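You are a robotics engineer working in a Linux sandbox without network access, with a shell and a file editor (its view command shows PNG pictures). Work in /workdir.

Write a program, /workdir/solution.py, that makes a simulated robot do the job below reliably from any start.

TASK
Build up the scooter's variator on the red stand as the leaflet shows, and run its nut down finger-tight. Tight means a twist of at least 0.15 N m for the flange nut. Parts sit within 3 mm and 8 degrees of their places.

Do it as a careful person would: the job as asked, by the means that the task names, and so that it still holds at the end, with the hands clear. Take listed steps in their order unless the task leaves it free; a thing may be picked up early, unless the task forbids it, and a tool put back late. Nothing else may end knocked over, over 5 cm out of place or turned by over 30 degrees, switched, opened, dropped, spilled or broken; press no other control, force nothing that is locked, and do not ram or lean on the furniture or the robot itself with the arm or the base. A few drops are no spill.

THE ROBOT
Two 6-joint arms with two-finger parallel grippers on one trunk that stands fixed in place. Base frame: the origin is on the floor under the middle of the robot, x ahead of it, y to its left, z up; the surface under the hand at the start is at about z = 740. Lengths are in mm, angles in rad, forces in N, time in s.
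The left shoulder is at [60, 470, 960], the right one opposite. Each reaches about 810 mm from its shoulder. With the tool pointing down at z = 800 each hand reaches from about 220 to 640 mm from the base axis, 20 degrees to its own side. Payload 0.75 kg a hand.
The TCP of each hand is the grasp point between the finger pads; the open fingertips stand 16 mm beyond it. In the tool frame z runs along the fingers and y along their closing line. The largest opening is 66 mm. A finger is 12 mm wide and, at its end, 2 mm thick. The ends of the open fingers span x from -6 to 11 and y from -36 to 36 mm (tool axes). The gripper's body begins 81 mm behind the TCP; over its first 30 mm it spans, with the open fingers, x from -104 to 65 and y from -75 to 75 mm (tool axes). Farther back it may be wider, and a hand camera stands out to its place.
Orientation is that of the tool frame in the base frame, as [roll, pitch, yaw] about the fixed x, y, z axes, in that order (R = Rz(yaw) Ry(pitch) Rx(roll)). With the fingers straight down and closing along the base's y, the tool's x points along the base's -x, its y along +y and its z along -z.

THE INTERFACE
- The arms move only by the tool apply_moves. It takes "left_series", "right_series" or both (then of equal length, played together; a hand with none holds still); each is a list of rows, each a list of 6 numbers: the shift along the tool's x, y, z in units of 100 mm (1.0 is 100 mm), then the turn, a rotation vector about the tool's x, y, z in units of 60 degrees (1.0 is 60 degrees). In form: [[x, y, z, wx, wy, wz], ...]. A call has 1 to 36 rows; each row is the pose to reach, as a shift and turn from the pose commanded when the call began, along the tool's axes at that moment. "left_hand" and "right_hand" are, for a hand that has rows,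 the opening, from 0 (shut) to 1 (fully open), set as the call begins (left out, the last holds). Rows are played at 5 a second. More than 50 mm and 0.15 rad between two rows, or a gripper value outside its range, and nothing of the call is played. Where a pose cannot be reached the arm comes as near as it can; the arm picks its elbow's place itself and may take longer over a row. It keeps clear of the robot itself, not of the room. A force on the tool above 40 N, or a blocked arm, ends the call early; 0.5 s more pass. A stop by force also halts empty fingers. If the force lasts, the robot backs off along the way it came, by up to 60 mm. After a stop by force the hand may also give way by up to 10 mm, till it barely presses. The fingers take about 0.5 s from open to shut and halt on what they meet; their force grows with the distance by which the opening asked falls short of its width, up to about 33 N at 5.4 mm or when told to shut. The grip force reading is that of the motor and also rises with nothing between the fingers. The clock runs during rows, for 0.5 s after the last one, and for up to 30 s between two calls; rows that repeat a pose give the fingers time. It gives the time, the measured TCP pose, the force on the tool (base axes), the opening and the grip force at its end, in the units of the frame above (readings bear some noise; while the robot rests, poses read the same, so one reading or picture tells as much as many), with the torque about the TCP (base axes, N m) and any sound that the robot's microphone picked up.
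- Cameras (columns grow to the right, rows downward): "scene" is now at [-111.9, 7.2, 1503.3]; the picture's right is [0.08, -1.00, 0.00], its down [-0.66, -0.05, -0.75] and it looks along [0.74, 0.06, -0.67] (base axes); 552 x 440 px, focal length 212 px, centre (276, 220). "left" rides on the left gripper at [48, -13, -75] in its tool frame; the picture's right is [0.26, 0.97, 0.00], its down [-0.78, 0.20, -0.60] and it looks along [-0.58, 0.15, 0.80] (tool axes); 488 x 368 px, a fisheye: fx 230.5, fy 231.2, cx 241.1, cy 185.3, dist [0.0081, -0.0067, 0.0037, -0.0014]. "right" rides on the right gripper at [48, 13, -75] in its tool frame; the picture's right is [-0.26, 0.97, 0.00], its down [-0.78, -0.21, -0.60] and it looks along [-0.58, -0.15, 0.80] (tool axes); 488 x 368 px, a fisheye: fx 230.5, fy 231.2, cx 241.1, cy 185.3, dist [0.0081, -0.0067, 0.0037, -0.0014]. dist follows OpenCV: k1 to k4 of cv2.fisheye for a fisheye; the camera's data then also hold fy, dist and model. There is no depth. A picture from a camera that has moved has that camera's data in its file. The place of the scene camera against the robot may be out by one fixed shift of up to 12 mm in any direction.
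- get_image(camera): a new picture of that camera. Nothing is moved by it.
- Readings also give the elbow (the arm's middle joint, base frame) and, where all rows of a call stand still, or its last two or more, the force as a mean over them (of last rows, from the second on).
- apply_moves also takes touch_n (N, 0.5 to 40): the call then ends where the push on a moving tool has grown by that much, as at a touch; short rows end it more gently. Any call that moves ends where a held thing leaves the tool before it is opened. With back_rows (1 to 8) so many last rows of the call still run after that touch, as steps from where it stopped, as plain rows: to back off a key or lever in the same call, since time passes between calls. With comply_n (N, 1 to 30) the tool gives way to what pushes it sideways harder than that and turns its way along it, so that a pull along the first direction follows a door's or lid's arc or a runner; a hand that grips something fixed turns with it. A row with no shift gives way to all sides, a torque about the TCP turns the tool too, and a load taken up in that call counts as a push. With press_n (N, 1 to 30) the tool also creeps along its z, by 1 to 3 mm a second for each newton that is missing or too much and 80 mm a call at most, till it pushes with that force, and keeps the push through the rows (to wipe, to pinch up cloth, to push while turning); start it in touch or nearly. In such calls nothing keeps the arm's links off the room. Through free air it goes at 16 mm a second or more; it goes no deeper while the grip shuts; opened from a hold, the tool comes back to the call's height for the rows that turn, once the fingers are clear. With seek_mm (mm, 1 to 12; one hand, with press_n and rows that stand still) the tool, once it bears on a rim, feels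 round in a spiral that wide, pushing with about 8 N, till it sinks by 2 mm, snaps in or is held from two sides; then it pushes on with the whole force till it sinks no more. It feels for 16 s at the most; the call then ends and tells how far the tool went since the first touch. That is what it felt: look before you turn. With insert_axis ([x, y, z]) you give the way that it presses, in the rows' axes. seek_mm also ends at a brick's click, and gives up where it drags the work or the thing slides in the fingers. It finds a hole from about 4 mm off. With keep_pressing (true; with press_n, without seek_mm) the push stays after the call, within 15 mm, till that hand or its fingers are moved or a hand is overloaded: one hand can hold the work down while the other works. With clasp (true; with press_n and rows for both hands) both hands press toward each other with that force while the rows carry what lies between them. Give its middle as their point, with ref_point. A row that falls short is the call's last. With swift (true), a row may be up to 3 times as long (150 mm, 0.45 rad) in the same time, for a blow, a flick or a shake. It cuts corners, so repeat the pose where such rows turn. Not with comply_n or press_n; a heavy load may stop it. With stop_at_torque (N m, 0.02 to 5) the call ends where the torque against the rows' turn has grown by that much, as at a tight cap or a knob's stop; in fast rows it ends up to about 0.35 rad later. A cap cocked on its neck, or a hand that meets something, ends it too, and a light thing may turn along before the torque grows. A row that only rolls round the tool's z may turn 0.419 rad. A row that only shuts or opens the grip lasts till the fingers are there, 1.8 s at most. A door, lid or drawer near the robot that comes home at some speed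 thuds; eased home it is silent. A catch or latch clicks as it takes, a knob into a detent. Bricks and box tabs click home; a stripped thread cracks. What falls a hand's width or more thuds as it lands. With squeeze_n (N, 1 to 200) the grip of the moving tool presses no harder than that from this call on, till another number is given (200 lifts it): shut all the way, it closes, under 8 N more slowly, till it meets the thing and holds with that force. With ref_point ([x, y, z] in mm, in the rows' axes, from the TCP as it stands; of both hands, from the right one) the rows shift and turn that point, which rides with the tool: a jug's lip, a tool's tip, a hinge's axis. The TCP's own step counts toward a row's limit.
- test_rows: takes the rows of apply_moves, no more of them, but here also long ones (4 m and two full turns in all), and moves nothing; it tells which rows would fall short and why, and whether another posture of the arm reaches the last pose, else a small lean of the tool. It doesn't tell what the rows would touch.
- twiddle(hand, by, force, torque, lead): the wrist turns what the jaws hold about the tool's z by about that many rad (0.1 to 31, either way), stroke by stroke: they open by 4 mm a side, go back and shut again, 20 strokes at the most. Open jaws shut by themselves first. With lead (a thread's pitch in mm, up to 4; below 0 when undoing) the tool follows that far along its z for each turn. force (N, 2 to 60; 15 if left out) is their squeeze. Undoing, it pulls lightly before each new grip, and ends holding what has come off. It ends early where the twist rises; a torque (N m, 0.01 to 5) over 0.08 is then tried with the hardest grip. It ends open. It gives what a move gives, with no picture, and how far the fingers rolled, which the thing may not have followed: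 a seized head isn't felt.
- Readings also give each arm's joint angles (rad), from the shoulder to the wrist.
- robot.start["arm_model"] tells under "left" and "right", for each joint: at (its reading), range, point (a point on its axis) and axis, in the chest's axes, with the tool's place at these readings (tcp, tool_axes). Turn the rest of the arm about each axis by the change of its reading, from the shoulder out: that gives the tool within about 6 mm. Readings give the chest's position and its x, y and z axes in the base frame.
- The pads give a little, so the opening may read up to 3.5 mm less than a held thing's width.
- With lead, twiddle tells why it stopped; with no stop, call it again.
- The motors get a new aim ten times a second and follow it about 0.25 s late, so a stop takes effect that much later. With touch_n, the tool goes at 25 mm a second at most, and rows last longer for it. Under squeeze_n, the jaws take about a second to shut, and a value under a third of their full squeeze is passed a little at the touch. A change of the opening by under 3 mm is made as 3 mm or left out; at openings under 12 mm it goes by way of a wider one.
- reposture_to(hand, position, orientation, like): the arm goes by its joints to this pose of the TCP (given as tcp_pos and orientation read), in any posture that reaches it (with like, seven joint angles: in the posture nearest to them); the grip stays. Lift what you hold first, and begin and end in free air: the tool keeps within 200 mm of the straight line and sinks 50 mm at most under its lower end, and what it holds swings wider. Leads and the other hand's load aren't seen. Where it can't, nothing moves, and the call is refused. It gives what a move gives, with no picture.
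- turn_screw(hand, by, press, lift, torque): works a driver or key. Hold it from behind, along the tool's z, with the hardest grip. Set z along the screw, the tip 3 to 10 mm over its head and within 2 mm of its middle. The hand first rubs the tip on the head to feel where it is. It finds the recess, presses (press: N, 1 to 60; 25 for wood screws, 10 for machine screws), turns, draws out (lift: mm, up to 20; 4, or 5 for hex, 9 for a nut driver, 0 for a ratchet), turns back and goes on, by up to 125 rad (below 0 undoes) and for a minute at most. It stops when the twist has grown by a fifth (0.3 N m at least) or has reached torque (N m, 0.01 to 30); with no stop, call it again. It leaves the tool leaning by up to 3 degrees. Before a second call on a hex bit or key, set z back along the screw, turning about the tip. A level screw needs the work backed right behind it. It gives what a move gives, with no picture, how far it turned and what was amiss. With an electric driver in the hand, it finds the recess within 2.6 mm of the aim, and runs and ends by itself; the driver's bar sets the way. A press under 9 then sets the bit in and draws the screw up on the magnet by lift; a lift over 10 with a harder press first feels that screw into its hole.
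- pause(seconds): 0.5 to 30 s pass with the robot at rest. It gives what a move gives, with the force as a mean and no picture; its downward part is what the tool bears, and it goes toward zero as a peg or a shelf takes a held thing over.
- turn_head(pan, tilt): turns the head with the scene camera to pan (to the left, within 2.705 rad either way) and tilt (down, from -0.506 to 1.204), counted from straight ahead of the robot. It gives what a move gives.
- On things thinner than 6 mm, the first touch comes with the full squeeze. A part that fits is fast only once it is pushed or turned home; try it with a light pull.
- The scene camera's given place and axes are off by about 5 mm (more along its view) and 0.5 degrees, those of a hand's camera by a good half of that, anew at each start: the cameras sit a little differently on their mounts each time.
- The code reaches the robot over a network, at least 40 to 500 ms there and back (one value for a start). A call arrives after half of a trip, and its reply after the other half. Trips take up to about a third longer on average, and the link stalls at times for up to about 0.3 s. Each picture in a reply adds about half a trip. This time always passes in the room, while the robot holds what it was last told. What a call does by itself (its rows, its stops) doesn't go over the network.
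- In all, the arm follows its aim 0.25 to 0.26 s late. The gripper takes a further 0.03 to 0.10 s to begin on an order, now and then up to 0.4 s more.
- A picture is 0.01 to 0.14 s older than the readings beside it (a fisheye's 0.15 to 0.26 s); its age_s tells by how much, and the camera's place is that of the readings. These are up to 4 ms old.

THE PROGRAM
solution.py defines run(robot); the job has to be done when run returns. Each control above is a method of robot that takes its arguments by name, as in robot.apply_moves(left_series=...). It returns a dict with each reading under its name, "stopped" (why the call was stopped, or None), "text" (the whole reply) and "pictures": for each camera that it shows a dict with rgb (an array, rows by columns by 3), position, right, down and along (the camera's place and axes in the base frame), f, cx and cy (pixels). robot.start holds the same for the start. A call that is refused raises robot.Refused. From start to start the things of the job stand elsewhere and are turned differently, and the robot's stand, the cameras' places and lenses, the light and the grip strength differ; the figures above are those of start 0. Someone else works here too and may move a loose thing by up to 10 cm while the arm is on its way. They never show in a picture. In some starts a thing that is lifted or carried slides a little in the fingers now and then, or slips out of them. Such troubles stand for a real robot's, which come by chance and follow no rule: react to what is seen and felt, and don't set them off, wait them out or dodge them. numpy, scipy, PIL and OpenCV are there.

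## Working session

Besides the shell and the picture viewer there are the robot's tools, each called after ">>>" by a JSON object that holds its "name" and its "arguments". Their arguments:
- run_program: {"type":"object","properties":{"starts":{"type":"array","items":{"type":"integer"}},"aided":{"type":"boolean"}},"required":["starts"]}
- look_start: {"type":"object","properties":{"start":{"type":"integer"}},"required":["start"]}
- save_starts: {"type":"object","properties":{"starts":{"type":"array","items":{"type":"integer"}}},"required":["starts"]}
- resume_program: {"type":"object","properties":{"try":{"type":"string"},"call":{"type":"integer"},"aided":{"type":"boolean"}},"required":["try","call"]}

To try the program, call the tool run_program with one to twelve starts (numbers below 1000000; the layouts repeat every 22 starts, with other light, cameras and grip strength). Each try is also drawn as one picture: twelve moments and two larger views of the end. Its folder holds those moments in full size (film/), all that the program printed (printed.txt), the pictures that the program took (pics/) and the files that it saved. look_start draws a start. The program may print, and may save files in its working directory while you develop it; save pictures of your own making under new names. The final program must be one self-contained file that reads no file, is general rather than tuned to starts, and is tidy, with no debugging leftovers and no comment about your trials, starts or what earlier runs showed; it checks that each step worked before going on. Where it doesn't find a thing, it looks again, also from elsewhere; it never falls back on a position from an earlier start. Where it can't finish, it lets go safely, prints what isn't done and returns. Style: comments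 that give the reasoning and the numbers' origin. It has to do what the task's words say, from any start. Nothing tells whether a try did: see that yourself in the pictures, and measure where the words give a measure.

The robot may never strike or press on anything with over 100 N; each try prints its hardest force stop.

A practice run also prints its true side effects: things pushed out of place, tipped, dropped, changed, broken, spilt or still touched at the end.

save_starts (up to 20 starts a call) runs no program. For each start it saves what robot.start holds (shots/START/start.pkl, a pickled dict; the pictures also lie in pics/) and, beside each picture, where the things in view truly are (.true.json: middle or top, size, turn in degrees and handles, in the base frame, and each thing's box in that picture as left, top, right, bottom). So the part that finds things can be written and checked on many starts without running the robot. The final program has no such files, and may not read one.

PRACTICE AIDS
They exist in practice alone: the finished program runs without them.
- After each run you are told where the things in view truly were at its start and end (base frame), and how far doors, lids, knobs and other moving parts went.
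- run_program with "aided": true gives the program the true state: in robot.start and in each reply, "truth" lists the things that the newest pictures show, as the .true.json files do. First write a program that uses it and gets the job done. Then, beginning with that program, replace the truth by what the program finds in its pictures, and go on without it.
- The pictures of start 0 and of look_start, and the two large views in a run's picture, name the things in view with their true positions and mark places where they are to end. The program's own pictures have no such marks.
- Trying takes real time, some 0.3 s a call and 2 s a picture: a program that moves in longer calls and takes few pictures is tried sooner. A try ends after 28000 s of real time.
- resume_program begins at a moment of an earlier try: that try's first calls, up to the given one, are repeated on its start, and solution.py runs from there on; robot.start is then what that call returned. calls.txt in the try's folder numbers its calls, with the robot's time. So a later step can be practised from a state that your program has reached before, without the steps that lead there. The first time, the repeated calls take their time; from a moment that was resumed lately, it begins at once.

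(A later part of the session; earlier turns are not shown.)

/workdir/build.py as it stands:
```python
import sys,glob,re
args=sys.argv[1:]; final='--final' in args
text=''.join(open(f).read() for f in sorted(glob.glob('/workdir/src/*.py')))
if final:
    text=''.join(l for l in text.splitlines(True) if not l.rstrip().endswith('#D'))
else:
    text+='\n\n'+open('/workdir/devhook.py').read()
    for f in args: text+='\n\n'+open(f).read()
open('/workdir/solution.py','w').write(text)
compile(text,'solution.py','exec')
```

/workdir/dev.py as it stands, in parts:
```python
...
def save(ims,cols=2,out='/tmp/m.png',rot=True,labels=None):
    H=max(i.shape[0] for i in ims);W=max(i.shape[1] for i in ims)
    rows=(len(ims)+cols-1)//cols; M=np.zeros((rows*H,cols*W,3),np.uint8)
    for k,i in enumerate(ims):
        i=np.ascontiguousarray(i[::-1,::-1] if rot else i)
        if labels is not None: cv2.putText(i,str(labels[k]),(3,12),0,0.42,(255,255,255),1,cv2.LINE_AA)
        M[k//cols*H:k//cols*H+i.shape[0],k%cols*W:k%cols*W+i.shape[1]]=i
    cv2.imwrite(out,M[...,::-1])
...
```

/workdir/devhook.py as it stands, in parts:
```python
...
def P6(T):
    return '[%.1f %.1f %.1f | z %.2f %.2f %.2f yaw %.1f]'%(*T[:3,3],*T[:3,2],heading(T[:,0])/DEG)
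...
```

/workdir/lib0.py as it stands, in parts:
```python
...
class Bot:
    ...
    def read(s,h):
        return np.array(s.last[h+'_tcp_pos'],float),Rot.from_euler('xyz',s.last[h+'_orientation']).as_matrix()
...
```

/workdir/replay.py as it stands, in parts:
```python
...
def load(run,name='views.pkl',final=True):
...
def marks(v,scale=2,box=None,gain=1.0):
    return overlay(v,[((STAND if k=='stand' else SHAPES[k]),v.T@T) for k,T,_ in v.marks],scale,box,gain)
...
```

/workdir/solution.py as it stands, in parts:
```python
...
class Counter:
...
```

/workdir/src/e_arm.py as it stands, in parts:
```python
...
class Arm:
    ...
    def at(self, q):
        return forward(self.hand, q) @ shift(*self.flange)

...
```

```bash
cd /workdir && cat > t60.py <<'E'
exec(open('/workdir/replay.py').read())
arms,V=load('033_start138')
L=pickle.load(open('runs/033_start138/lags.pkl','rb'))
for i,l in enumerate(L):
    if not l['done'] and l['held'] and l['step']>20:
        a=arms[l['hand']]
        for k in (i-1,i):
            print(k,'read',P6(a.at(L[k]['read']+a.offset)))
        for q in l['commands']: print(P6(a.at(q+a.offset)),q)
        print('next')
        for q in L[i+1]['commands']: print(P6(a.at(q+a.offset)),q)
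ims=[marks(V[i],1.3) for i in (76,78,79,80,81,82)]
save(ims,2,labels=[76,78,79,80,81,82])
E
python3 t60.py
```

```text
177 read [511.5 -98.1 799.1 | z 0.07 -0.07 -0.99 yaw -116.3]
178 read [495.8 -94.3 825.7 | z 0.01 -0.10 -1.00 yaw -113.0]
[521.0 -90.9 843.0 | z 0.12 -0.02 -0.99 yaw -116.0] [ 0.72  0.99  0.69 -0.09  1.36 -0.37]
[519.8 -92.0 877.3 | z 0.12 -0.03 -0.99 yaw -116.2] [ 0.72  0.96  0.63 -0.09  1.45 -0.38]
[516.5 -94.8 911.5 | z 0.12 -0.03 -0.99 yaw -116.3] [ 0.72  0.93  0.56 -0.09  1.55 -0.38]
[495.0 -72.4 910.2 | z 0.11 0.01 -0.99 yaw -110.5] [ 0.77  0.9   0.64 -0.06  1.49 -0.44]
[471.8 -51.8 909.0 | z 0.10 0.05 -0.99 yaw -104.8] [ 0.81  0.86  0.72 -0.03  1.44 -0.49]
[447.1 -33.1 907.7 | z 0.08 0.09 -0.99 yaw -99.3] [ 0.85  0.82  0.8   0.01  1.38 -0.55]
[421.1 -16.5 906.5 | z 0.06 0.12 -0.99 yaw -94.0] [ 0.89  0.78  0.87  0.04  1.33 -0.6 ]
[394.1 -2.0 905.4 | z 0.04 0.16 -0.99 yaw -88.9] [ 0.93  0.74  0.95  0.07  1.27 -0.66]
[366.3 10.2 904.2 | z 0.02 0.19 -0.98 yaw -84.0] [ 0.97  0.7   1.03  0.1   1.22 -0.71]
[338.0 20.2 903.1 | z -0.00 0.22 -0.98 yaw -79.1] [ 1.02  0.67  1.1   0.13  1.16 -0.77]
[337.4 19.2 879.9 | z -0.01 0.20 -0.98 yaw -79.3] [ 1.02  0.7   1.12  0.14  1.14 -0.77]
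[336.3 17.5 856.8 | z -0.02 0.18 -0.98 yaw -79.5] [ 1.02  0.73  1.13  0.14  1.11 -0.78]
next
[500.3 -90.6 846.9 | z 0.04 -0.07 -1.00 yaw -113.1] [ 0.74  1.01  0.64 -0.07  1.49 -0.42]
[500.8 -89.5 854.7 | z 0.05 -0.06 -1.00 yaw -113.0] [ 0.74  1.    0.63 -0.07  1.5  -0.42]
[501.3 -88.4 862.5 | z 0.06 -0.06 -1.00 yaw -113.0] [ 0.74  0.99  0.62 -0.07  1.51 -0.42]
[501.6 -87.5 870.3 | z 0.06 -0.05 -1.00 yaw -112.9] [ 0.74  0.98  0.62 -0.07  1.51 -0.42]
[501.3 -87.8 877.0 | z 0.06 -0.05 -1.00 yaw -112.9] [ 0.74  0.97  0.61 -0.07  1.53 -0.42]
[500.9 -88.1 883.7 | z 0.06 -0.05 -1.00 yaw -112.9] [ 0.74  0.97  0.59 -0.07  1.55 -0.42]
```

View /tmp/m.png

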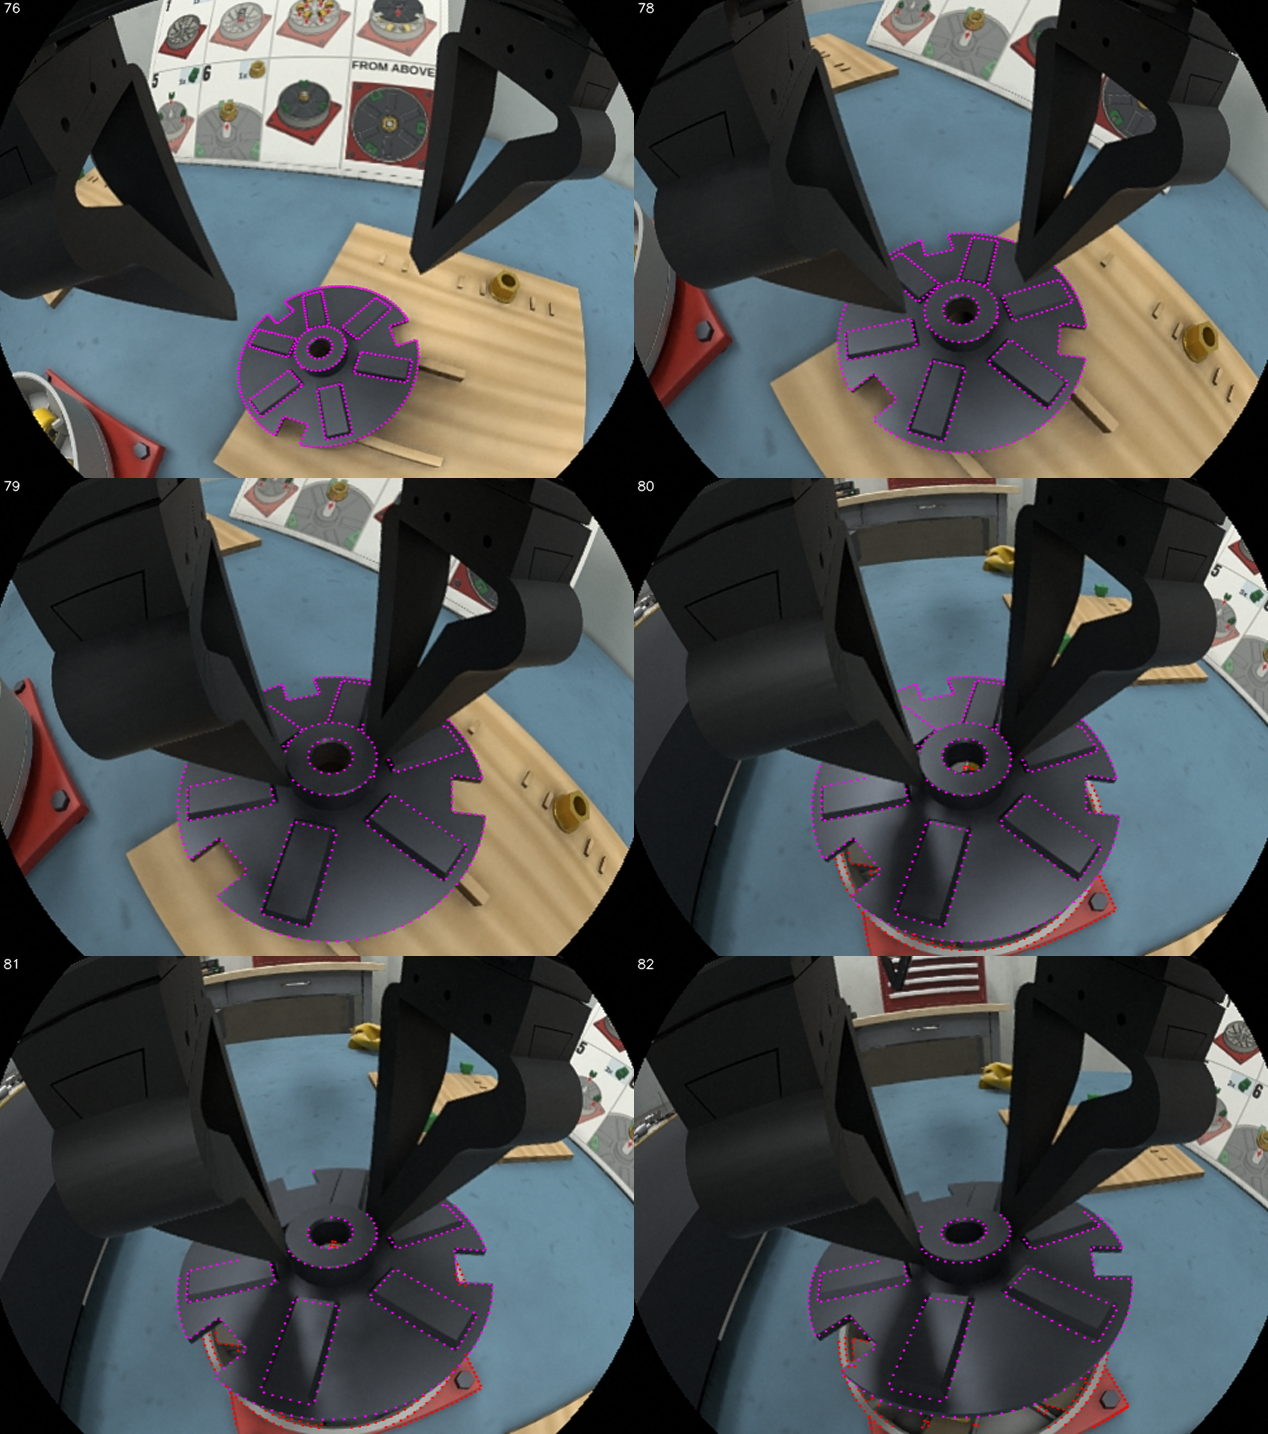

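```bash
cd /workdir && cp -r src src_v6 && cat src/a_base.py src/b_shape.py src/c_models.py src/d_view.py
```

```text
import copy
import functools
import itertools

import cv2
import numpy as np
from scipy import ndimage
from scipy.optimize import least_squares
from scipy.spatial import ConvexHull
from scipy.spatial.transform import Rotation

PI = np.pi
DEG = PI / 180
UP = np.array([0.0, 0.0, 1.0])
HANDS = ("left", "right")
TABLE = 740.0  # height of the bench, from the task


class Trouble(Exception):
    """A step did not go as planned."""


# ---------------------------------------------------------------- poses (4 x 4, mm)

def unit(v):
    v = np.asarray(v, float)
    return v / (np.linalg.norm(v, axis=-1, keepdims=True) + 1e-12)


def wrap(angle, period=2 * PI):
    return (angle + period / 2) % period - period / 2


def pose(p=(0, 0, 0), R=None):
    T = np.eye(4)
    T[:3, 3] = p
    if R is not None:
        T[:3, :3] = R
    return T


def shift(x=0.0, y=0.0, z=0.0):
    return pose((x, y, z))


def turn(vector):
    return pose(R=Rotation.from_rotvec(np.array(vector, float)).as_matrix())


def rx(a):
    c, s = np.cos(a), np.sin(a)
    return np.array([[1, 0, 0, 0], [0, c, -s, 0], [0, s, c, 0], [0, 0, 0, 1.0]])


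def ry(a):
    c, s = np.cos(a), np.sin(a)
    return np.array([[c, 0, s, 0], [0, 1, 0, 0], [-s, 0, c, 0], [0, 0, 0, 1.0]])


def rz(a):
    c, s = np.cos(a), np.sin(a)
    return np.array([[c, -s, 0, 0], [s, c, 0, 0], [0, 0, 1, 0], [0, 0, 0, 1.0]])


def inv(T):
    return pose(-T[:3, :3].T @ T[:3, 3], T[:3, :3].T)


def carry(T, points):
    return np.asarray(points, float) @ T[:3, :3].T + T[:3, 3]


def nudge(T, d):
    """T shifted by d[:3] and turned about its own origin by d[3:], both in the outer frame."""
    return pose(T[:3, 3] + d[:3], turn(d[3:])[:3, :3] @ T[:3, :3])


def gap(A, B):
    """The d for which nudge(B, d) is A."""
    return np.r_[A[:3, 3] - B[:3, 3], Rotation.from_matrix(A[:3, :3] @ B[:3, :3].T).as_rotvec()]


def heading(v):
    return np.arctan2(v[1], v[0])


def norm(v):
    return float(np.linalg.norm(v))


# ---------------------------------------------------------------- solid models

class Shape:
    """A union of convex blocks and of tubes round z, with points along the edges that show."""

    def __init__(self, spacing):
        self.spacing = spacing
        self.blocks, self.tubes, self.outlines, self.far_rims = [], [], [], []
        self.corners = np.zeros((0, 3))
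        self.points, self.tangents = np.zeros((0, 3)), np.zeros((0, 3))

    @property
    def radius(self):
        return np.linalg.norm(self.corners, axis=1).max()

    def block(self, corners, T=np.eye(4)):
        corners = carry(T, corners)
        self.blocks.append(np.unique(ConvexHull(corners).equations.round(6), axis=0))
        self.corners = np.r_[self.corners, corners]

    def box(self, xs, ys, zs, T=np.eye(4)):
        self.block(list(itertools.product(xs, ys, zs)), T)

    def tube(self, r_in, r_out, z0, z1, outline=None):
        """outline: the stretch of z over which the tube's side shows against what is behind."""
        self.tubes.append((r_in, r_out, z0, z1))
        self.corners = np.r_[self.corners, ring(r_out, z0, 16), ring(r_out, z1, 16)]
        if outline:
            self.outlines.append((r_out, *outline))

    def line(self, *path, T=np.eye(4)):
        path = carry(T, path)
        for a, b in zip(path[:-1], path[1:]):
            n = max(1, round(norm(b - a) / self.spacing))
            self.points = np.r_[self.points, a + np.outer((np.arange(n) + 0.5) / n, b - a)]
            self.tangents = np.r_[self.tangents, np.tile(unit(b - a), (n, 1))]

    def circle(self, r, z, far_only=False):
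        """far_only: a soft edge that shows only as the outline of the end that faces away."""
        points = ring(r, z, max(8, round(2 * PI * r / self.spacing)))
        tangents = unit(np.cross(UP, points))
        if far_only:
            self.far_rims.append((z, points, tangents))
        else:
            self.points, self.tangents = np.r_[self.points, points], np.r_[self.tangents, tangents]

    def distance(self, points):
        """A lower bound on each point's distance from the solid; negative inside it."""
        near = np.full(len(points), np.inf)
        for planes in self.blocks:
            near = np.minimum(near, (planes[:, :3] @ points.T + planes[:, 3:]).max(0))
        r, z = np.hypot(points[:, 0], points[:, 1]), points[:, 2]
        for r_in, r_out, z0, z1 in self.tubes:
            bore = r_in - r if r_in else -r_out - r
            near = np.minimum(near, np.max([bore, r - r_out, z0 - z, z - z1], 0))
        return near

    def reach(self, eye, rays):
        """How far each ray from eye runs before it meets the solid (inf for a miss)."""
        near = np.full(len(rays), np.inf)
        for planes in self.blocks:
            slope = planes[:, :3] @ rays.T + 1e-12
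            t = -(planes[:, :3] @ eye + planes[:, 3])[:, None] / slope
            enter = np.where(slope < 0, t, 0).max(0)
            leave = np.where(slope > 0, t, np.inf).min(0)
            near = np.where(enter < leave, np.minimum(near, enter), near)
        a = rays[:, 0] ** 2 + rays[:, 1] ** 2 + 1e-12
        mid = -(rays[:, :2] @ eye[:2]) / a
        miss = eye[0] ** 2 + eye[1] ** 2 - a * mid ** 2
        for r_in, r_out, z0, z1 in self.tubes:
            t0, t1 = (z0 - eye[2]) / (rays[:, 2] + 1e-12), (z1 - eye[2]) / (rays[:, 2] + 1e-12)
            outer = np.sqrt(np.maximum(r_out ** 2 - miss, 0) / a)
            inner = np.sqrt(np.maximum(r_in ** 2 - miss, 0) / a)
            enter = np.maximum(np.minimum(t0, t1), mid - outer)
            leave = np.minimum(np.maximum(t0, t1), mid + outer)
            enter = np.where(np.abs(enter - mid) < inner, mid + inner, enter)
            near = np.where((enter < leave) & (enter > 0), np.minimum(near, enter), near)
        return near

    def edges(self, eye):
        """Edge points and their directions, with the tubes' outlines as seen from eye."""
        points, tangents = [self.points], [self.tangents]
        for z, rim, along in self.far_rims:
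            if (eye[2] - z) * z < 0:
                points.append(rim)
                tangents.append(along)
        for r, z0, z1 in self.outlines:
            if norm(eye[:2]) > 1.3 * r:
                zs = np.linspace(z0, z1, max(2, round((z1 - z0) / self.spacing)))
                for side in (-1, 1):
                    a = heading(eye) + side * np.arccos(r / norm(eye[:2]))
                    points.append(np.array([r * np.cos(a), r * np.sin(a), 0]) + np.outer(zs, UP))
                    tangents.append(np.tile(UP, (len(zs), 1)))
        return np.concatenate(points), np.concatenate(tangents)


def first_hit(eye, rays, solids):
    """How far each ray runs before it meets any of these (shape, pose) pairs."""
    near = np.full(len(rays), np.inf)
    for shape, T in solids:
        d = T[:3, 3] - eye
        close = np.flatnonzero(d @ d - np.maximum(rays @ d, 0) ** 2 < shape.radius ** 2)
        if len(close):
            hits = shape.reach(carry(inv(T), eye), rays[close] @ T[:3, :3])
            near[close] = np.minimum(near[close], hits)
    return near


def ring(r, z, n):
    a = np.arange(n) * 2 * PI / n
    return np.c_[r * np.cos(a), r * np.sin(a), np.full(n, z)]


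# All sizes below were measured from the hand cameras' pictures of the things themselves.

STUD_TOP, RIM, WALLS = 83.0, 62.0, 38.1  # heights of the stud and the channels, the rim's radius
TIPS = np.array([(-1.2, 0, 15.7), (8.5, 0, 15.7)])  # the ends of a fingertip (tool frame)
CHANNELS = [rz((30 + 60 * k) * DEG) for k in range(6)]
RIBS = [rz(120 * k * DEG) for k in range(3)]


def add_pulley(s):
    """The parts of the stand that are round: rim, floor, hub and stud."""
    s.tube(58.5, 61.6, 24.2, 56.2, outline=(28, 54))
    s.tube(12.5, 61.6, 24.2, 31)
    s.tube(12.5, 17, 20, 40)
    s.tube(0, 6, 12, STUD_TOP, outline=(42, 80))
    for r, z in (61.6, 56.2), (58.5, 56.2), (61.6, 24.2), (12.5, 40), (17, 40), (5.5, STUD_TOP):
        s.circle(r, z)
    return s


def add_marks(s):
    """The three ribs and the square foot: all else looks the same every 60 degrees."""
    for T in RIBS:
        s.box((48.6, 59), (-2.1, 2.1), (25, 57), T)
        for y in -2.1, 2.1:
            s.line((48.6, y, 32), (48.6, y, 57), (57, y, 57), T=T)
    s.box((-65, 65), (-65, 65), (2.6, 11.3))
    for k in range(4):
        s.line((65, -65, 11.3), (65, 65, 11.3), (65, 65, 2.6), (65, -65, 2.6), T=rz(k * PI / 2))
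    return s


def stand_shape():
    """Origin on the bench under the stud, x through a rib and square to the red foot."""
    s = add_marks(add_pulley(Shape(3.0)))
    for T in CHANNELS:
        s.block([(x, y, z) for y in (-8.4, 8.4)
                 for x, z in ((39.6, 31), (57.1, 49.4), (57.1, 47.4))], T)
        s.box((19, 22.1), (-9, 9), (25, 38.1), T)
        for x, z in (19, 38.1), (22.1, 38.1), (39.6, 31), (57.1, 49.4):
            s.line((x, -8.2, z), (x, 8.2, z), T=T)
        for d in -1, 1:
            s.box((22, 57), (d * 9.65, d * 11.3), (25, 38.1), T)
            s.line((48.3, d * 8.4, 40.2), (57.1, d * 8.4, 49.4), T=T)
            for y in 9.65, 11.3:
                s.line((24, d * y, 38.1), (52, d * y, 38.1), T=T)
    return s


def boss_shape():
    s = Shape(2.0)
    s.tube(6.2, 11, -19.4, 19.4, outline=(-17, 17))
    for z in -19.3, 19.3:
        s.circle(11, z)
        s.circle(6.2, z)
    return s


def roller_shape():
    s = Shape(1.5)
    s.tube(0, 10, -6.5, 6.5, outline=(-5.5, 5.5))
    s.tube(0, 9, -7.5, 7.5)
    for d in -1, 1:
        s.circle(8.9, d * 7.45)
        s.circle(3.2, d * 7.5)
        s.circle(10, d * 6.5, far_only=True)
    return s


def disc_shape(radius, spacing):
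    """What is round about the plate: its hub, and a disc under that."""
    s = Shape(spacing)
    s.tube(7.2, 15, -6.5, 6.5, outline=(-1, 5))
    s.tube(7.2, radius, -6.5, -3.5)
    for r in 7.3, 15:
        s.circle(r, 6.5)
    return s


def plate_shape():
    """Hub up, x through a notch; the six pads on it only serve as edges to see it by."""
    s = disc_shape(43.1, 2.5)
    a = np.linspace(7.8 * DEG, 112.2 * DEG, 41)
    arc = np.c_[56 * np.cos(a), 56 * np.sin(a), np.full(len(a), -3.5)]
    for T in RIBS:
        s.line(*arc, T=T)
        s.line((55.5, -7.6, -3.5), (43.1, -7.6, -3.5), (43.1, 7.6, -3.5), (55.5, 7.6, -3.5), T=T)
        sector = np.r_[arc[::5], [(20, 7.6, -3.5), (-3.4, 21.1, -3.5)]]
        s.block(np.r_[sector, sector - 3 * UP], T)
    for T in CHANNELS:
        s.line(*[(x, y, -2.9) for x, y in ((21.4, 7.1), (52, 7.1), (52, -7.1), (21.4, -7.1),
                                           (21.4, 7.1))], T=T)
    return s


def slide_shape():
    """Cap up, the groove open towards +x."""
    s = Shape(1.5)
    s.box((-6, -2.2), (-2.8, 2.8), (-9.3, 9.5))
    for d in -1, 1:
        s.box((-6, 6), (d * 2.8, d * 10), (-1.8, 9.5))
        s.box((-6, 6), (d * 2.8, d * 7.15), (-9.3, -1.8))
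        profile = [(2.8, 9.5), (10, 9.5), (10, -1.8), (7.15, -1.8), (7.15, -9.3), (2.8, -9.3)]
        for x in -6, 6:
            s.line(*[(x, d * y, z) for y, z in profile])
        for y, z in (10, 9.5), (10, -1.8), (7.15, -9.3):
            s.line((-6, d * y, z), (6, d * y, z))
        s.line(*[(x, d * 2.8, z) for x, z in ((-2.2, 9.5), (6, 9.5), (6, -9.3), (-2.2, -9.3))])
    for x, z in itertools.product((-6, -2.2), (-9.3, 9.5)):
        s.line((x, -2.8, z), (x, 2.8, z))
    return s


def nut_shape():
    """Flange down, x through a corner of the hexagon."""
    s = Shape(1.5)
    s.tube(6.1, 12.5, -6.5, -4)
    for r, z in (12.5, -4), (12.5, -6.5), (6.1, 6.5), (6.1, -6.5):
        s.circle(r, z)
    top, foot = ring(10.9, 6.5, 6), ring(10.9, -4, 6)
    s.block(np.r_[top, foot])
    s.line(*top, top[0])
    s.line(*foot, foot[0])
    for a, b in zip(top, foot):
        s.line(a, b)
    return s


def finger_shape(width):
    """Both fingers in the tool's frame: what they hide, and the outlines that show."""
    s = Shape(2.0)
    for d in -1, 1:
        T = shift(y=d * width / 2) @ np.diag([1, d, 1, 1.0])
        s.block([(-1.2, 0, 15.7), (8.5, 0, 15.7), (-1.2, 2.6, 15.7), (8.5, 2.8, 15.7),
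                 (-25.1, 6.6, -50.8), (-25.1, 25, -50.8), (19.1, 24.3, -35.3), (20, 5, -35.3),
                 (20, 7, -60)], T)
        s.block([(x, y, z) for y in (7, 26) for x, z in
                 ((19, -38), (26, -46), (27, -62), (-26, -52), (-32, -75), (20, -75))], T)
        s.line((-25, 6.68, -50.8), (-1.13, 0.04, 15.7), (8.44, 0.04, 15.7), T=T)
        s.line((8.44, 2.8, 15.7), (19, 24.2, -35.3), T=T)
    return s


STAND, ROUND, MARKS = stand_shape(), add_pulley(Shape(3.0)), add_marks(Shape(1.5))
MARKS.tubes = ROUND.tubes
DISC = disc_shape(56, 4.0)  # the plate, while the turn of its notches is not known
DISC.circle(56, -3.5)
SHAPES = {"boss": boss_shape(), "roller": roller_shape(), "plate": plate_shape(),
          "slide": slide_shape(), "nut": nut_shape()}


# ---------------------------------------------------------------- pictures

class View:
    """A picture, its camera's pose T, and the solids (shape, pose) known to stand in the way."""

    def __init__(self, picture, T, screens=()):
        self.rgb = np.asarray(picture["rgb"], np.float32)
        self.f = np.array([picture["f"], picture.get("fy", picture["f"])])
        self.c = np.array([picture["cx"], picture["cy"]])
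        self.dist = picture.get("dist")
        self.T, self.screens = T, list(screens)
        self.grains = {}

    @property
    def eye(self):
        return self.T[:3, 3]

    def bend(self, angle):
        k, a2 = self.dist, angle * angle
        return 1 + a2 * (k[0] + a2 * (k[1] + a2 * (k[2] + a2 * k[3])))

    def pixel(self, points):
        c = (np.asarray(points, float) - self.eye) @ self.T[:3, :3]
        if self.dist is None:
            return c[..., :2] / c[..., 2:] * self.f + self.c
        r = np.hypot(c[..., 0], c[..., 1]) + 1e-9
        angle = np.arctan2(r, c[..., 2])
        return c[..., :2] * (angle * self.bend(angle) / r)[..., None] * self.f + self.c

    def ray(self, uv):
        m = (np.asarray(uv, float) - self.c) / self.f
        r = np.linalg.norm(m, axis=-1, keepdims=True) + 1e-9
        angle = np.arctan(r) if self.dist is None else r / self.bend(r / self.bend(r))
        return np.concatenate([m * np.sin(angle) / r, np.cos(angle)], -1) @ self.T[:3, :3].T

    def on_level(self, uv, z):
        d = self.ray(uv)
        return self.eye + d * ((z - self.eye[2]) / np.minimum(d[..., 2:], -1e-3))

    def inside(self, uv, margin=4):
        """In the frame, and within the fisheye's lit circle (1.08 rad from its axis)."""
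        size = np.array(self.rgb.shape[1::-1])
        ok = ((uv >= margin) & (uv <= size - 1 - margin)).all(-1)
        if self.dist is not None:
            ok &= np.linalg.norm(uv - self.c, axis=-1) < 1.08 * self.f[0] - margin
        return ok

    def reach(self, rays, solids):
        return first_hit(self.eye, rays, solids)

    def sees(self, points, solids=()):
        d = points - self.eye
        length = np.linalg.norm(d, axis=1)
        near = self.reach(d / length[:, None], self.screens + list(solids))
        return (near > length - 0.7) & self.inside(self.pixel(points))

    def edges(self, shape, T):
        """The edge points of a posed shape that show, and their directions, in its own frame."""
        points, tangents = shape.edges(carry(inv(T), self.eye))
        world = carry(T, points)
        keep = np.flatnonzero(self.sees(world, [(shape, T)]))
        # An edge within 2.5 px of something in front of it would be mixed up with that outline.
        uv, normal = self.across(world[keep], tangents[keep] @ T[:3, :3].T)
        length = np.linalg.norm(world[keep] - self.eye, axis=1)
        free = np.ones(len(keep), bool)
        for side in (-2.5, 2.5):
            free &= self.reach(self.ray(uv + side * normal), self.screens) > length - 2
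        return points[keep[free]], tangents[keep[free]]

    def across(self, points, tangents):
        """Pixels of edge points and the unit vectors across the edges there."""
        uv = self.pixel(points)
        along = unit(self.pixel(points + 0.1 * tangents) - uv)
        return uv, np.c_[along[:, 1], -along[:, 0]]

    def steps(self, uv, normal, span):
        """Offsets across each edge, and the colour step per pixel at each offset."""
        offsets = np.arange(-span - 1, span + 1.01, 0.5)
        grid = uv[:, None] + offsets[None, :, None] * normal[:, None]
        along = (normal[:, ::-1] * [1, -1])[:, None]
        colour = sum(sample(self.rgb, grid + k * along) for k in (-0.8, 0, 0.8)) / 3
        step = np.linalg.norm(colour[:, 2:] - colour[:, :-2], axis=-1)
        return offsets[1:-1], step

    def grain(self, blur):
        """The direction of the edges near each pixel, as cosine and sine of twice its angle."""
        if blur not in self.grains:
            soft = cv2.GaussianBlur(self.rgb, (0, 0), 0.7)
            gx, gy = (cv2.Sobel(soft, -1, *d, scale=1 / 8) for d in ((1, 0), (0, 1)))
            xx, yy, xy = (gx * gx).sum(2), (gy * gy).sum(2), (gx * gy).sum(2)
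            # Steps well over 5 grey levels a pixel all count alike.
            field = np.dstack([xx - yy, 2 * xy]) / (xx + yy + 5 ** 2)[..., None]
            self.grains[blur] = cv2.GaussianBlur(field, (0, 0), blur)
        return self.grains[blur]

    def runs_along(self, uv, normal, blur):
        """How well the grain follows edges with these normals (-1 to 1), for rows of pixels."""
        doubled = np.c_[normal[:, 0] ** 2 - normal[:, 1] ** 2, 2 * normal[:, 0] * normal[:, 1]]
        field = cv2.remap(self.grain(blur), uv.astype(np.float32), None, cv2.INTER_LINEAR)
        return (field * doubled).sum(2)

    def find_edges(self, uv, normal, span):
        """Offset of the likeliest colour step across each edge, and how clear it is (0 to 1)."""
        offsets, step = self.steps(uv, normal, span)
        a, b, c = step[:, :-2], step[:, 1:-1], step[:, 2:]
        liking = np.sqrt(b) * np.exp(-1.2 * (offsets[1:-1] / span) ** 2) * ((b >= a) & (b > c))
        pick = np.arange(len(uv)), liking.argmax(1)
        a, b, c = a[pick], b[pick], c[pick]
        found = offsets[1:-1][pick[1]] + 0.25 * (a - c) / np.minimum(a - 2 * b + c, -1e-6)
        # The grain alone gives steps of up to about 4 grey levels.
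        return found, np.clip((b - 4) / 12, 0, 1) * (liking[pick] > 0)


def sample(image, uv):
    uv = np.asarray(uv, np.float32)
    if uv.size == 0:
        return np.zeros(uv.shape[:-1] + image.shape[2:], np.float32)
    grid = uv.reshape(len(uv), -1, 2)
    out = cv2.remap(image, grid, None, cv2.INTER_CUBIC, borderMode=cv2.BORDER_REPLICATE)
    return out.reshape(uv.shape[:-1] + image.shape[2:])


def spread(mm, degrees, T=np.eye(4)):
    """Information matrix of a pose known to so many mm and degrees along the axes of T."""
    sigma = np.r_[np.broadcast_to(mm, 3), np.broadcast_to(degrees, 3) * DEG]
    axes = np.kron(np.eye(2), T[:3, :3])
    return axes @ np.diag(sigma ** -2.0) @ axes.T


class Fit:
    """A fitted pose T, the information that the pictures gave on it, and how well they agree."""

    def __init__(self, T, information, agree, count):
        self.T, self.information, self.agree, self.count = T, information, agree, count


def fit_edges(views, shape, T, prior, spans=(6, 4, 3, 2, 2), expected=None):
    """Pull a shape's edges onto the colour steps near them, held back by a prior on its pose."""
    expected = T if expected is None else expected
    for i, span in enumerate(spans):
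        if i % 2 == 0:
            shown = [view.edges(shape, T) for view in views]
        rows, offsets, clear = [], [], []
        for view, (points, tangents) in zip(views, shown):
            world = carry(T, points)
            uv, normal = view.across(world, tangents @ T[:3, :3].T)
            offset, weight = view.find_edges(uv, normal, span)
            push = np.stack([((view.pixel(world + 0.1 * e) - uv) * normal).sum(1) / 0.1
                             for e in np.eye(3)], 1)
            rows.append(np.c_[push, np.cross(world - T[:3, 3], push)])
            offsets.append(offset)
            clear.append(weight)
        J, offset, clear = map(np.concatenate, (rows, offsets, clear))
        d, scale = np.zeros(6), 0.2 * span + 0.1
        for _ in range(4):
            # Neighbouring edge points err alike, so each counts as good to 0.7 px only.
            weight = clear / (1 + ((offset - J @ d) / scale) ** 2) ** 2 / 0.7 ** 2
            information = J.T @ (J * weight[:, None])
            d = np.linalg.solve(information + prior, J.T @ (weight * offset) + prior @ gap(expected, T))
        T = nudge(T, d)
    agree = (clear * (np.abs(offset - J @ d) < 0.8)).sum() / max(len(offset), 1)
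    return Fit(T, information, agree, len(offset))


def likeness(view, shape, poses, blur):
    """How well the shape's edges run along the picture's at each of some neighbouring poses."""
    poses = np.array(poses)
    middle = poses[len(poses) // 2]
    points, tangents = view.edges(shape, middle)
    if len(points) < 8:
        return np.zeros(len(poses))
    keep = np.unique(np.linspace(0, len(points) - 1, 220).astype(int))
    points, tangents = points[keep], tangents[keep]
    normal = view.across(carry(middle, points), tangents @ middle[:3, :3].T)[1]
    uv = view.pixel(np.einsum("kij,nj->kni", poses[:, :3, :3], points) + poses[:, None, :3, 3])
    return view.runs_along(uv, normal, blur).mean(1)


def sweep(view, shape, T, angle, step=2.5):
    """The best pose among those that turn T about the eye by up to angle, in steps of pixels."""
    n = int(np.ceil(angle * view.f[0] / step))
    towards = unit(T[:3, 3] - view.eye)
    a = unit(np.cross(towards, view.T[:3, 0]))
    grid = np.mgrid[-n:n + 1, -n:n + 1].reshape(2, -1).T * step / view.f[0]
    turns = Rotation.from_rotvec(grid @ np.array([a, np.cross(towards, a)])).as_matrix()
    poses = np.tile(np.eye(4), (len(grid), 1, 1))
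    poses[:, :3, :3] = turns @ T[:3, :3]
    poses[:, :3, 3] = turns @ (T[:3, 3] - view.eye) + view.eye
    score = likeness(view, shape, poses, 0.6 * step)
    return poses[score.argmax()], score.max()
```

```bash
cd /workdir && for f in src/*.py; do awk -v f=$f 'length>100 && $0 !~ /#D$/ {print f":"NR": "length": "$0}' $f; done; python3 -c "import pyflakes" 2>&1; python3 -c "import pycodestyle" 2>&1
```

```text
src/d_view.py:161: 104:             d = np.linalg.solve(information + prior, J.T @ (weight * offset) + prior @ gap(expected, T))
src/e_arm.py:170: 104:             self.extra_lag = np.clip(self.extra_lag + 0.4 * surprise.clip(-0.012, 0.012), -0.012, 0.012)
src/e_arm.py:241: 103:         """The camera sits off its told place, most of all along its view; the fingers show how far."""
src/f_colour.py:58: 103:         """For each edge point of the stand behind a solid: 1 if it is gone, 0 if it shows as usual."""
src/g_bench.py:122: 102:                 votes += near * cv2.remap((mask & free).astype(np.uint8), uv, None, cv2.INTER_NEAREST)
src/g_bench.py:136: 104:             paper = colours.masks["grey"] & (colours.light > 1.0) & ~colours.covered(self.assembly(), 3)
src/g_bench.py:137: 101:             for _, area, pixels in colours.blobs(ndimage.binary_opening(paper, iterations=2), TABLE):
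src/h_find.py:104: 101:         fits += hypotheses(colours, kind, uv, floors, [up for up, _ in RESTS[kind]], kind == "plate")
src/h_find.py:217: 105:             if colours.open[v, u].all() and not (colours.masks[part.colour] | colours.glare)[v, u].any():
src/h_find.py:279: 101:     return [pose(np.r_[stud[:2] + p, height], attitude) for p, height, attitude in zip(places, z, R)]
src/h_find.py:329: 107:         np.argwhere(pixels)[:, ::-1] for p, area, pixels in colours.blobs(colours.masks["red"], TABLE + 11)
src/i_grasp.py:167: 102:         for cost, turns, R in sorted(self.layings(part.kind, grasp), key=lambda o: o[0] + 100 * o[1]):
src/i_grasp.py:217: 101:             if extra >= best[0] or direct and not (build and turns_needed(kind, part.T[2, :3]) == 0):
src/j_job.py:81: 103:         """A free pose from which p shows, so many degrees from the tool's axis, before the fingers."""
src/j_job.py:89: 102:             if arm.joints(T, 0.05) is not None and self.bench.clearance(T, 66, solids, arm.held) > 12:
src/k_steps.py:27: 101:         cells = np.round((self.track_of(start, goal)[:, :2] - GRID[0, 0]) / CELL).astype(int).clip(0)
src/k_steps.py:116: 101:             for arm in sorted(self.arms, key=lambda arm: norm((arm.tool - self.bench.stand)[:3, 3])):
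src/k_steps.py:223: 104:                 view = self.view_of(arm, carry(bench.stand, middle), 145, lean=tilt, swing=swing, off=8)
src/k_steps.py:354: 101:         """Shut the fingers on two flats, their tips 1.5 mm over the flange, the wrist wound back."""
src/k_steps.py:387: 101:                 arm.roll(2 * PI, 0.1, stop_at_torque=0.18, **{"press_n": 4} if height > 78.5 else {})
Traceback (most recent call last):
  File "<string>", line 1, in <module>
    import pyflakes
ModuleNotFoundError: No module named 'pyflakes'
Traceback (most recent call last):
  File "<string>", line 1, in <module>
    import pycodestyle
ModuleNotFoundError: No module named 'pycodestyle'
```

```bash
cd /workdir && python3 build.py --final && cat > unused.py <<'E'
import ast,re,collections
src=open('/workdir/solution.py').read(); tree=ast.parse(src)
names=collections.Counter(re.findall(r'[A-Za-z_]\w*',src))
for n in ast.walk(tree):
    if isinstance(n,(ast.FunctionDef,ast.ClassDef)) and names[n.name]<2 and not n.name.startswith('__'): print('unused def',n.name)
    if isinstance(n,ast.FunctionDef):
        stores={x.id for x in ast.walk(n) if isinstance(x,ast.Name) and isinstance(x.ctx,ast.Store)}|{a.arg for a in n.args.args}
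        loads={x.id for x in ast.walk(n) if isinstance(x,ast.Name) and isinstance(x.ctx,ast.Load)}
        u=stores-loads-{'_','self'}
        if u: print('unused local',n.name,u)
    if isinstance(n,ast.Attribute) and isinstance(n.ctx,ast.Store) and names[n.attr]<2: print('attr',n.attr)
for n in tree.body:
    if isinstance(n,ast.Assign):
        for x in ast.walk(n):
            if isinstance(x,ast.Name) and isinstance(x.ctx,ast.Store) and names[x.id]<2: print('const',x.id)
    if isinstance(n,(ast.Import,ast.ImportFrom)):
        for a in n.names:
            if names[a.asname or a.name]<2: print('import',a.name)
nodoc=[n.name for n in ast.walk(tree) if isinstance(n,(ast.FunctionDef,ast.ClassDef)) and not ast.get_docstring(n) and n.end_lineno-n.lineno>7]
print('no doc',nodoc)
print(len(src.splitlines()),'lines'); print([i+1 for i,l in enumerate(src.splitlines()) if len(l)>100])
E
python3 unused.py; grep -n "dist\b" solution.py; grep -n "\.grains\|expected" solution.py | head -20
```

```text
unused def wrap
unused def jacobian
unused local __init__ {'mask'}
unused def fit_boss
unused def fit_roller
unused def fit_plate
unused def fit_slide
unused def fit_nut
no doc ['roller_shape', 'Part', 'Bench', 'grasps', 'run', '__init__', 'note', '__init__', '__init__', 'travel', 'drag', 'fit_nut', 'build_in', 'assemble']
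2514 lines
[512, 712, 781, 919, 1069, 1083, 1084, 1212, 1325, 1384, 1433, 1616, 1666, 1765, 1773, 2080, 2167, 2268, 2393, 2426]
363:        self.dist = picture.get("dist")
372:        k, a2 = self.dist, angle * angle
377:        if self.dist is None:
386:        angle = np.arctan(r) if self.dist is None else r / self.bend(r / self.bend(r))
397:        if self.dist is not None:
365:        self.grains = {}
440:        if blur not in self.grains:
446:            self.grains[blur] = cv2.GaussianBlur(field, (0, 0), blur)
447:        return self.grains[blur]
490:def fit_edges(views, shape, T, prior, spans=(6, 4, 3, 2, 2), expected=None):
492:    expected = T if expected is None else expected
512:            d = np.linalg.solve(information + prior, J.T @ (weight * offset) + prior @ gap(expected, T))
1935:        colours, shape, expected = Colours(view.place()), SHAPES[kind], view.tool @ inv(grasp.T)
1943:        fit = best([expected, sweep(view, shape, expected, 0.05, 1.5)[0]])
```

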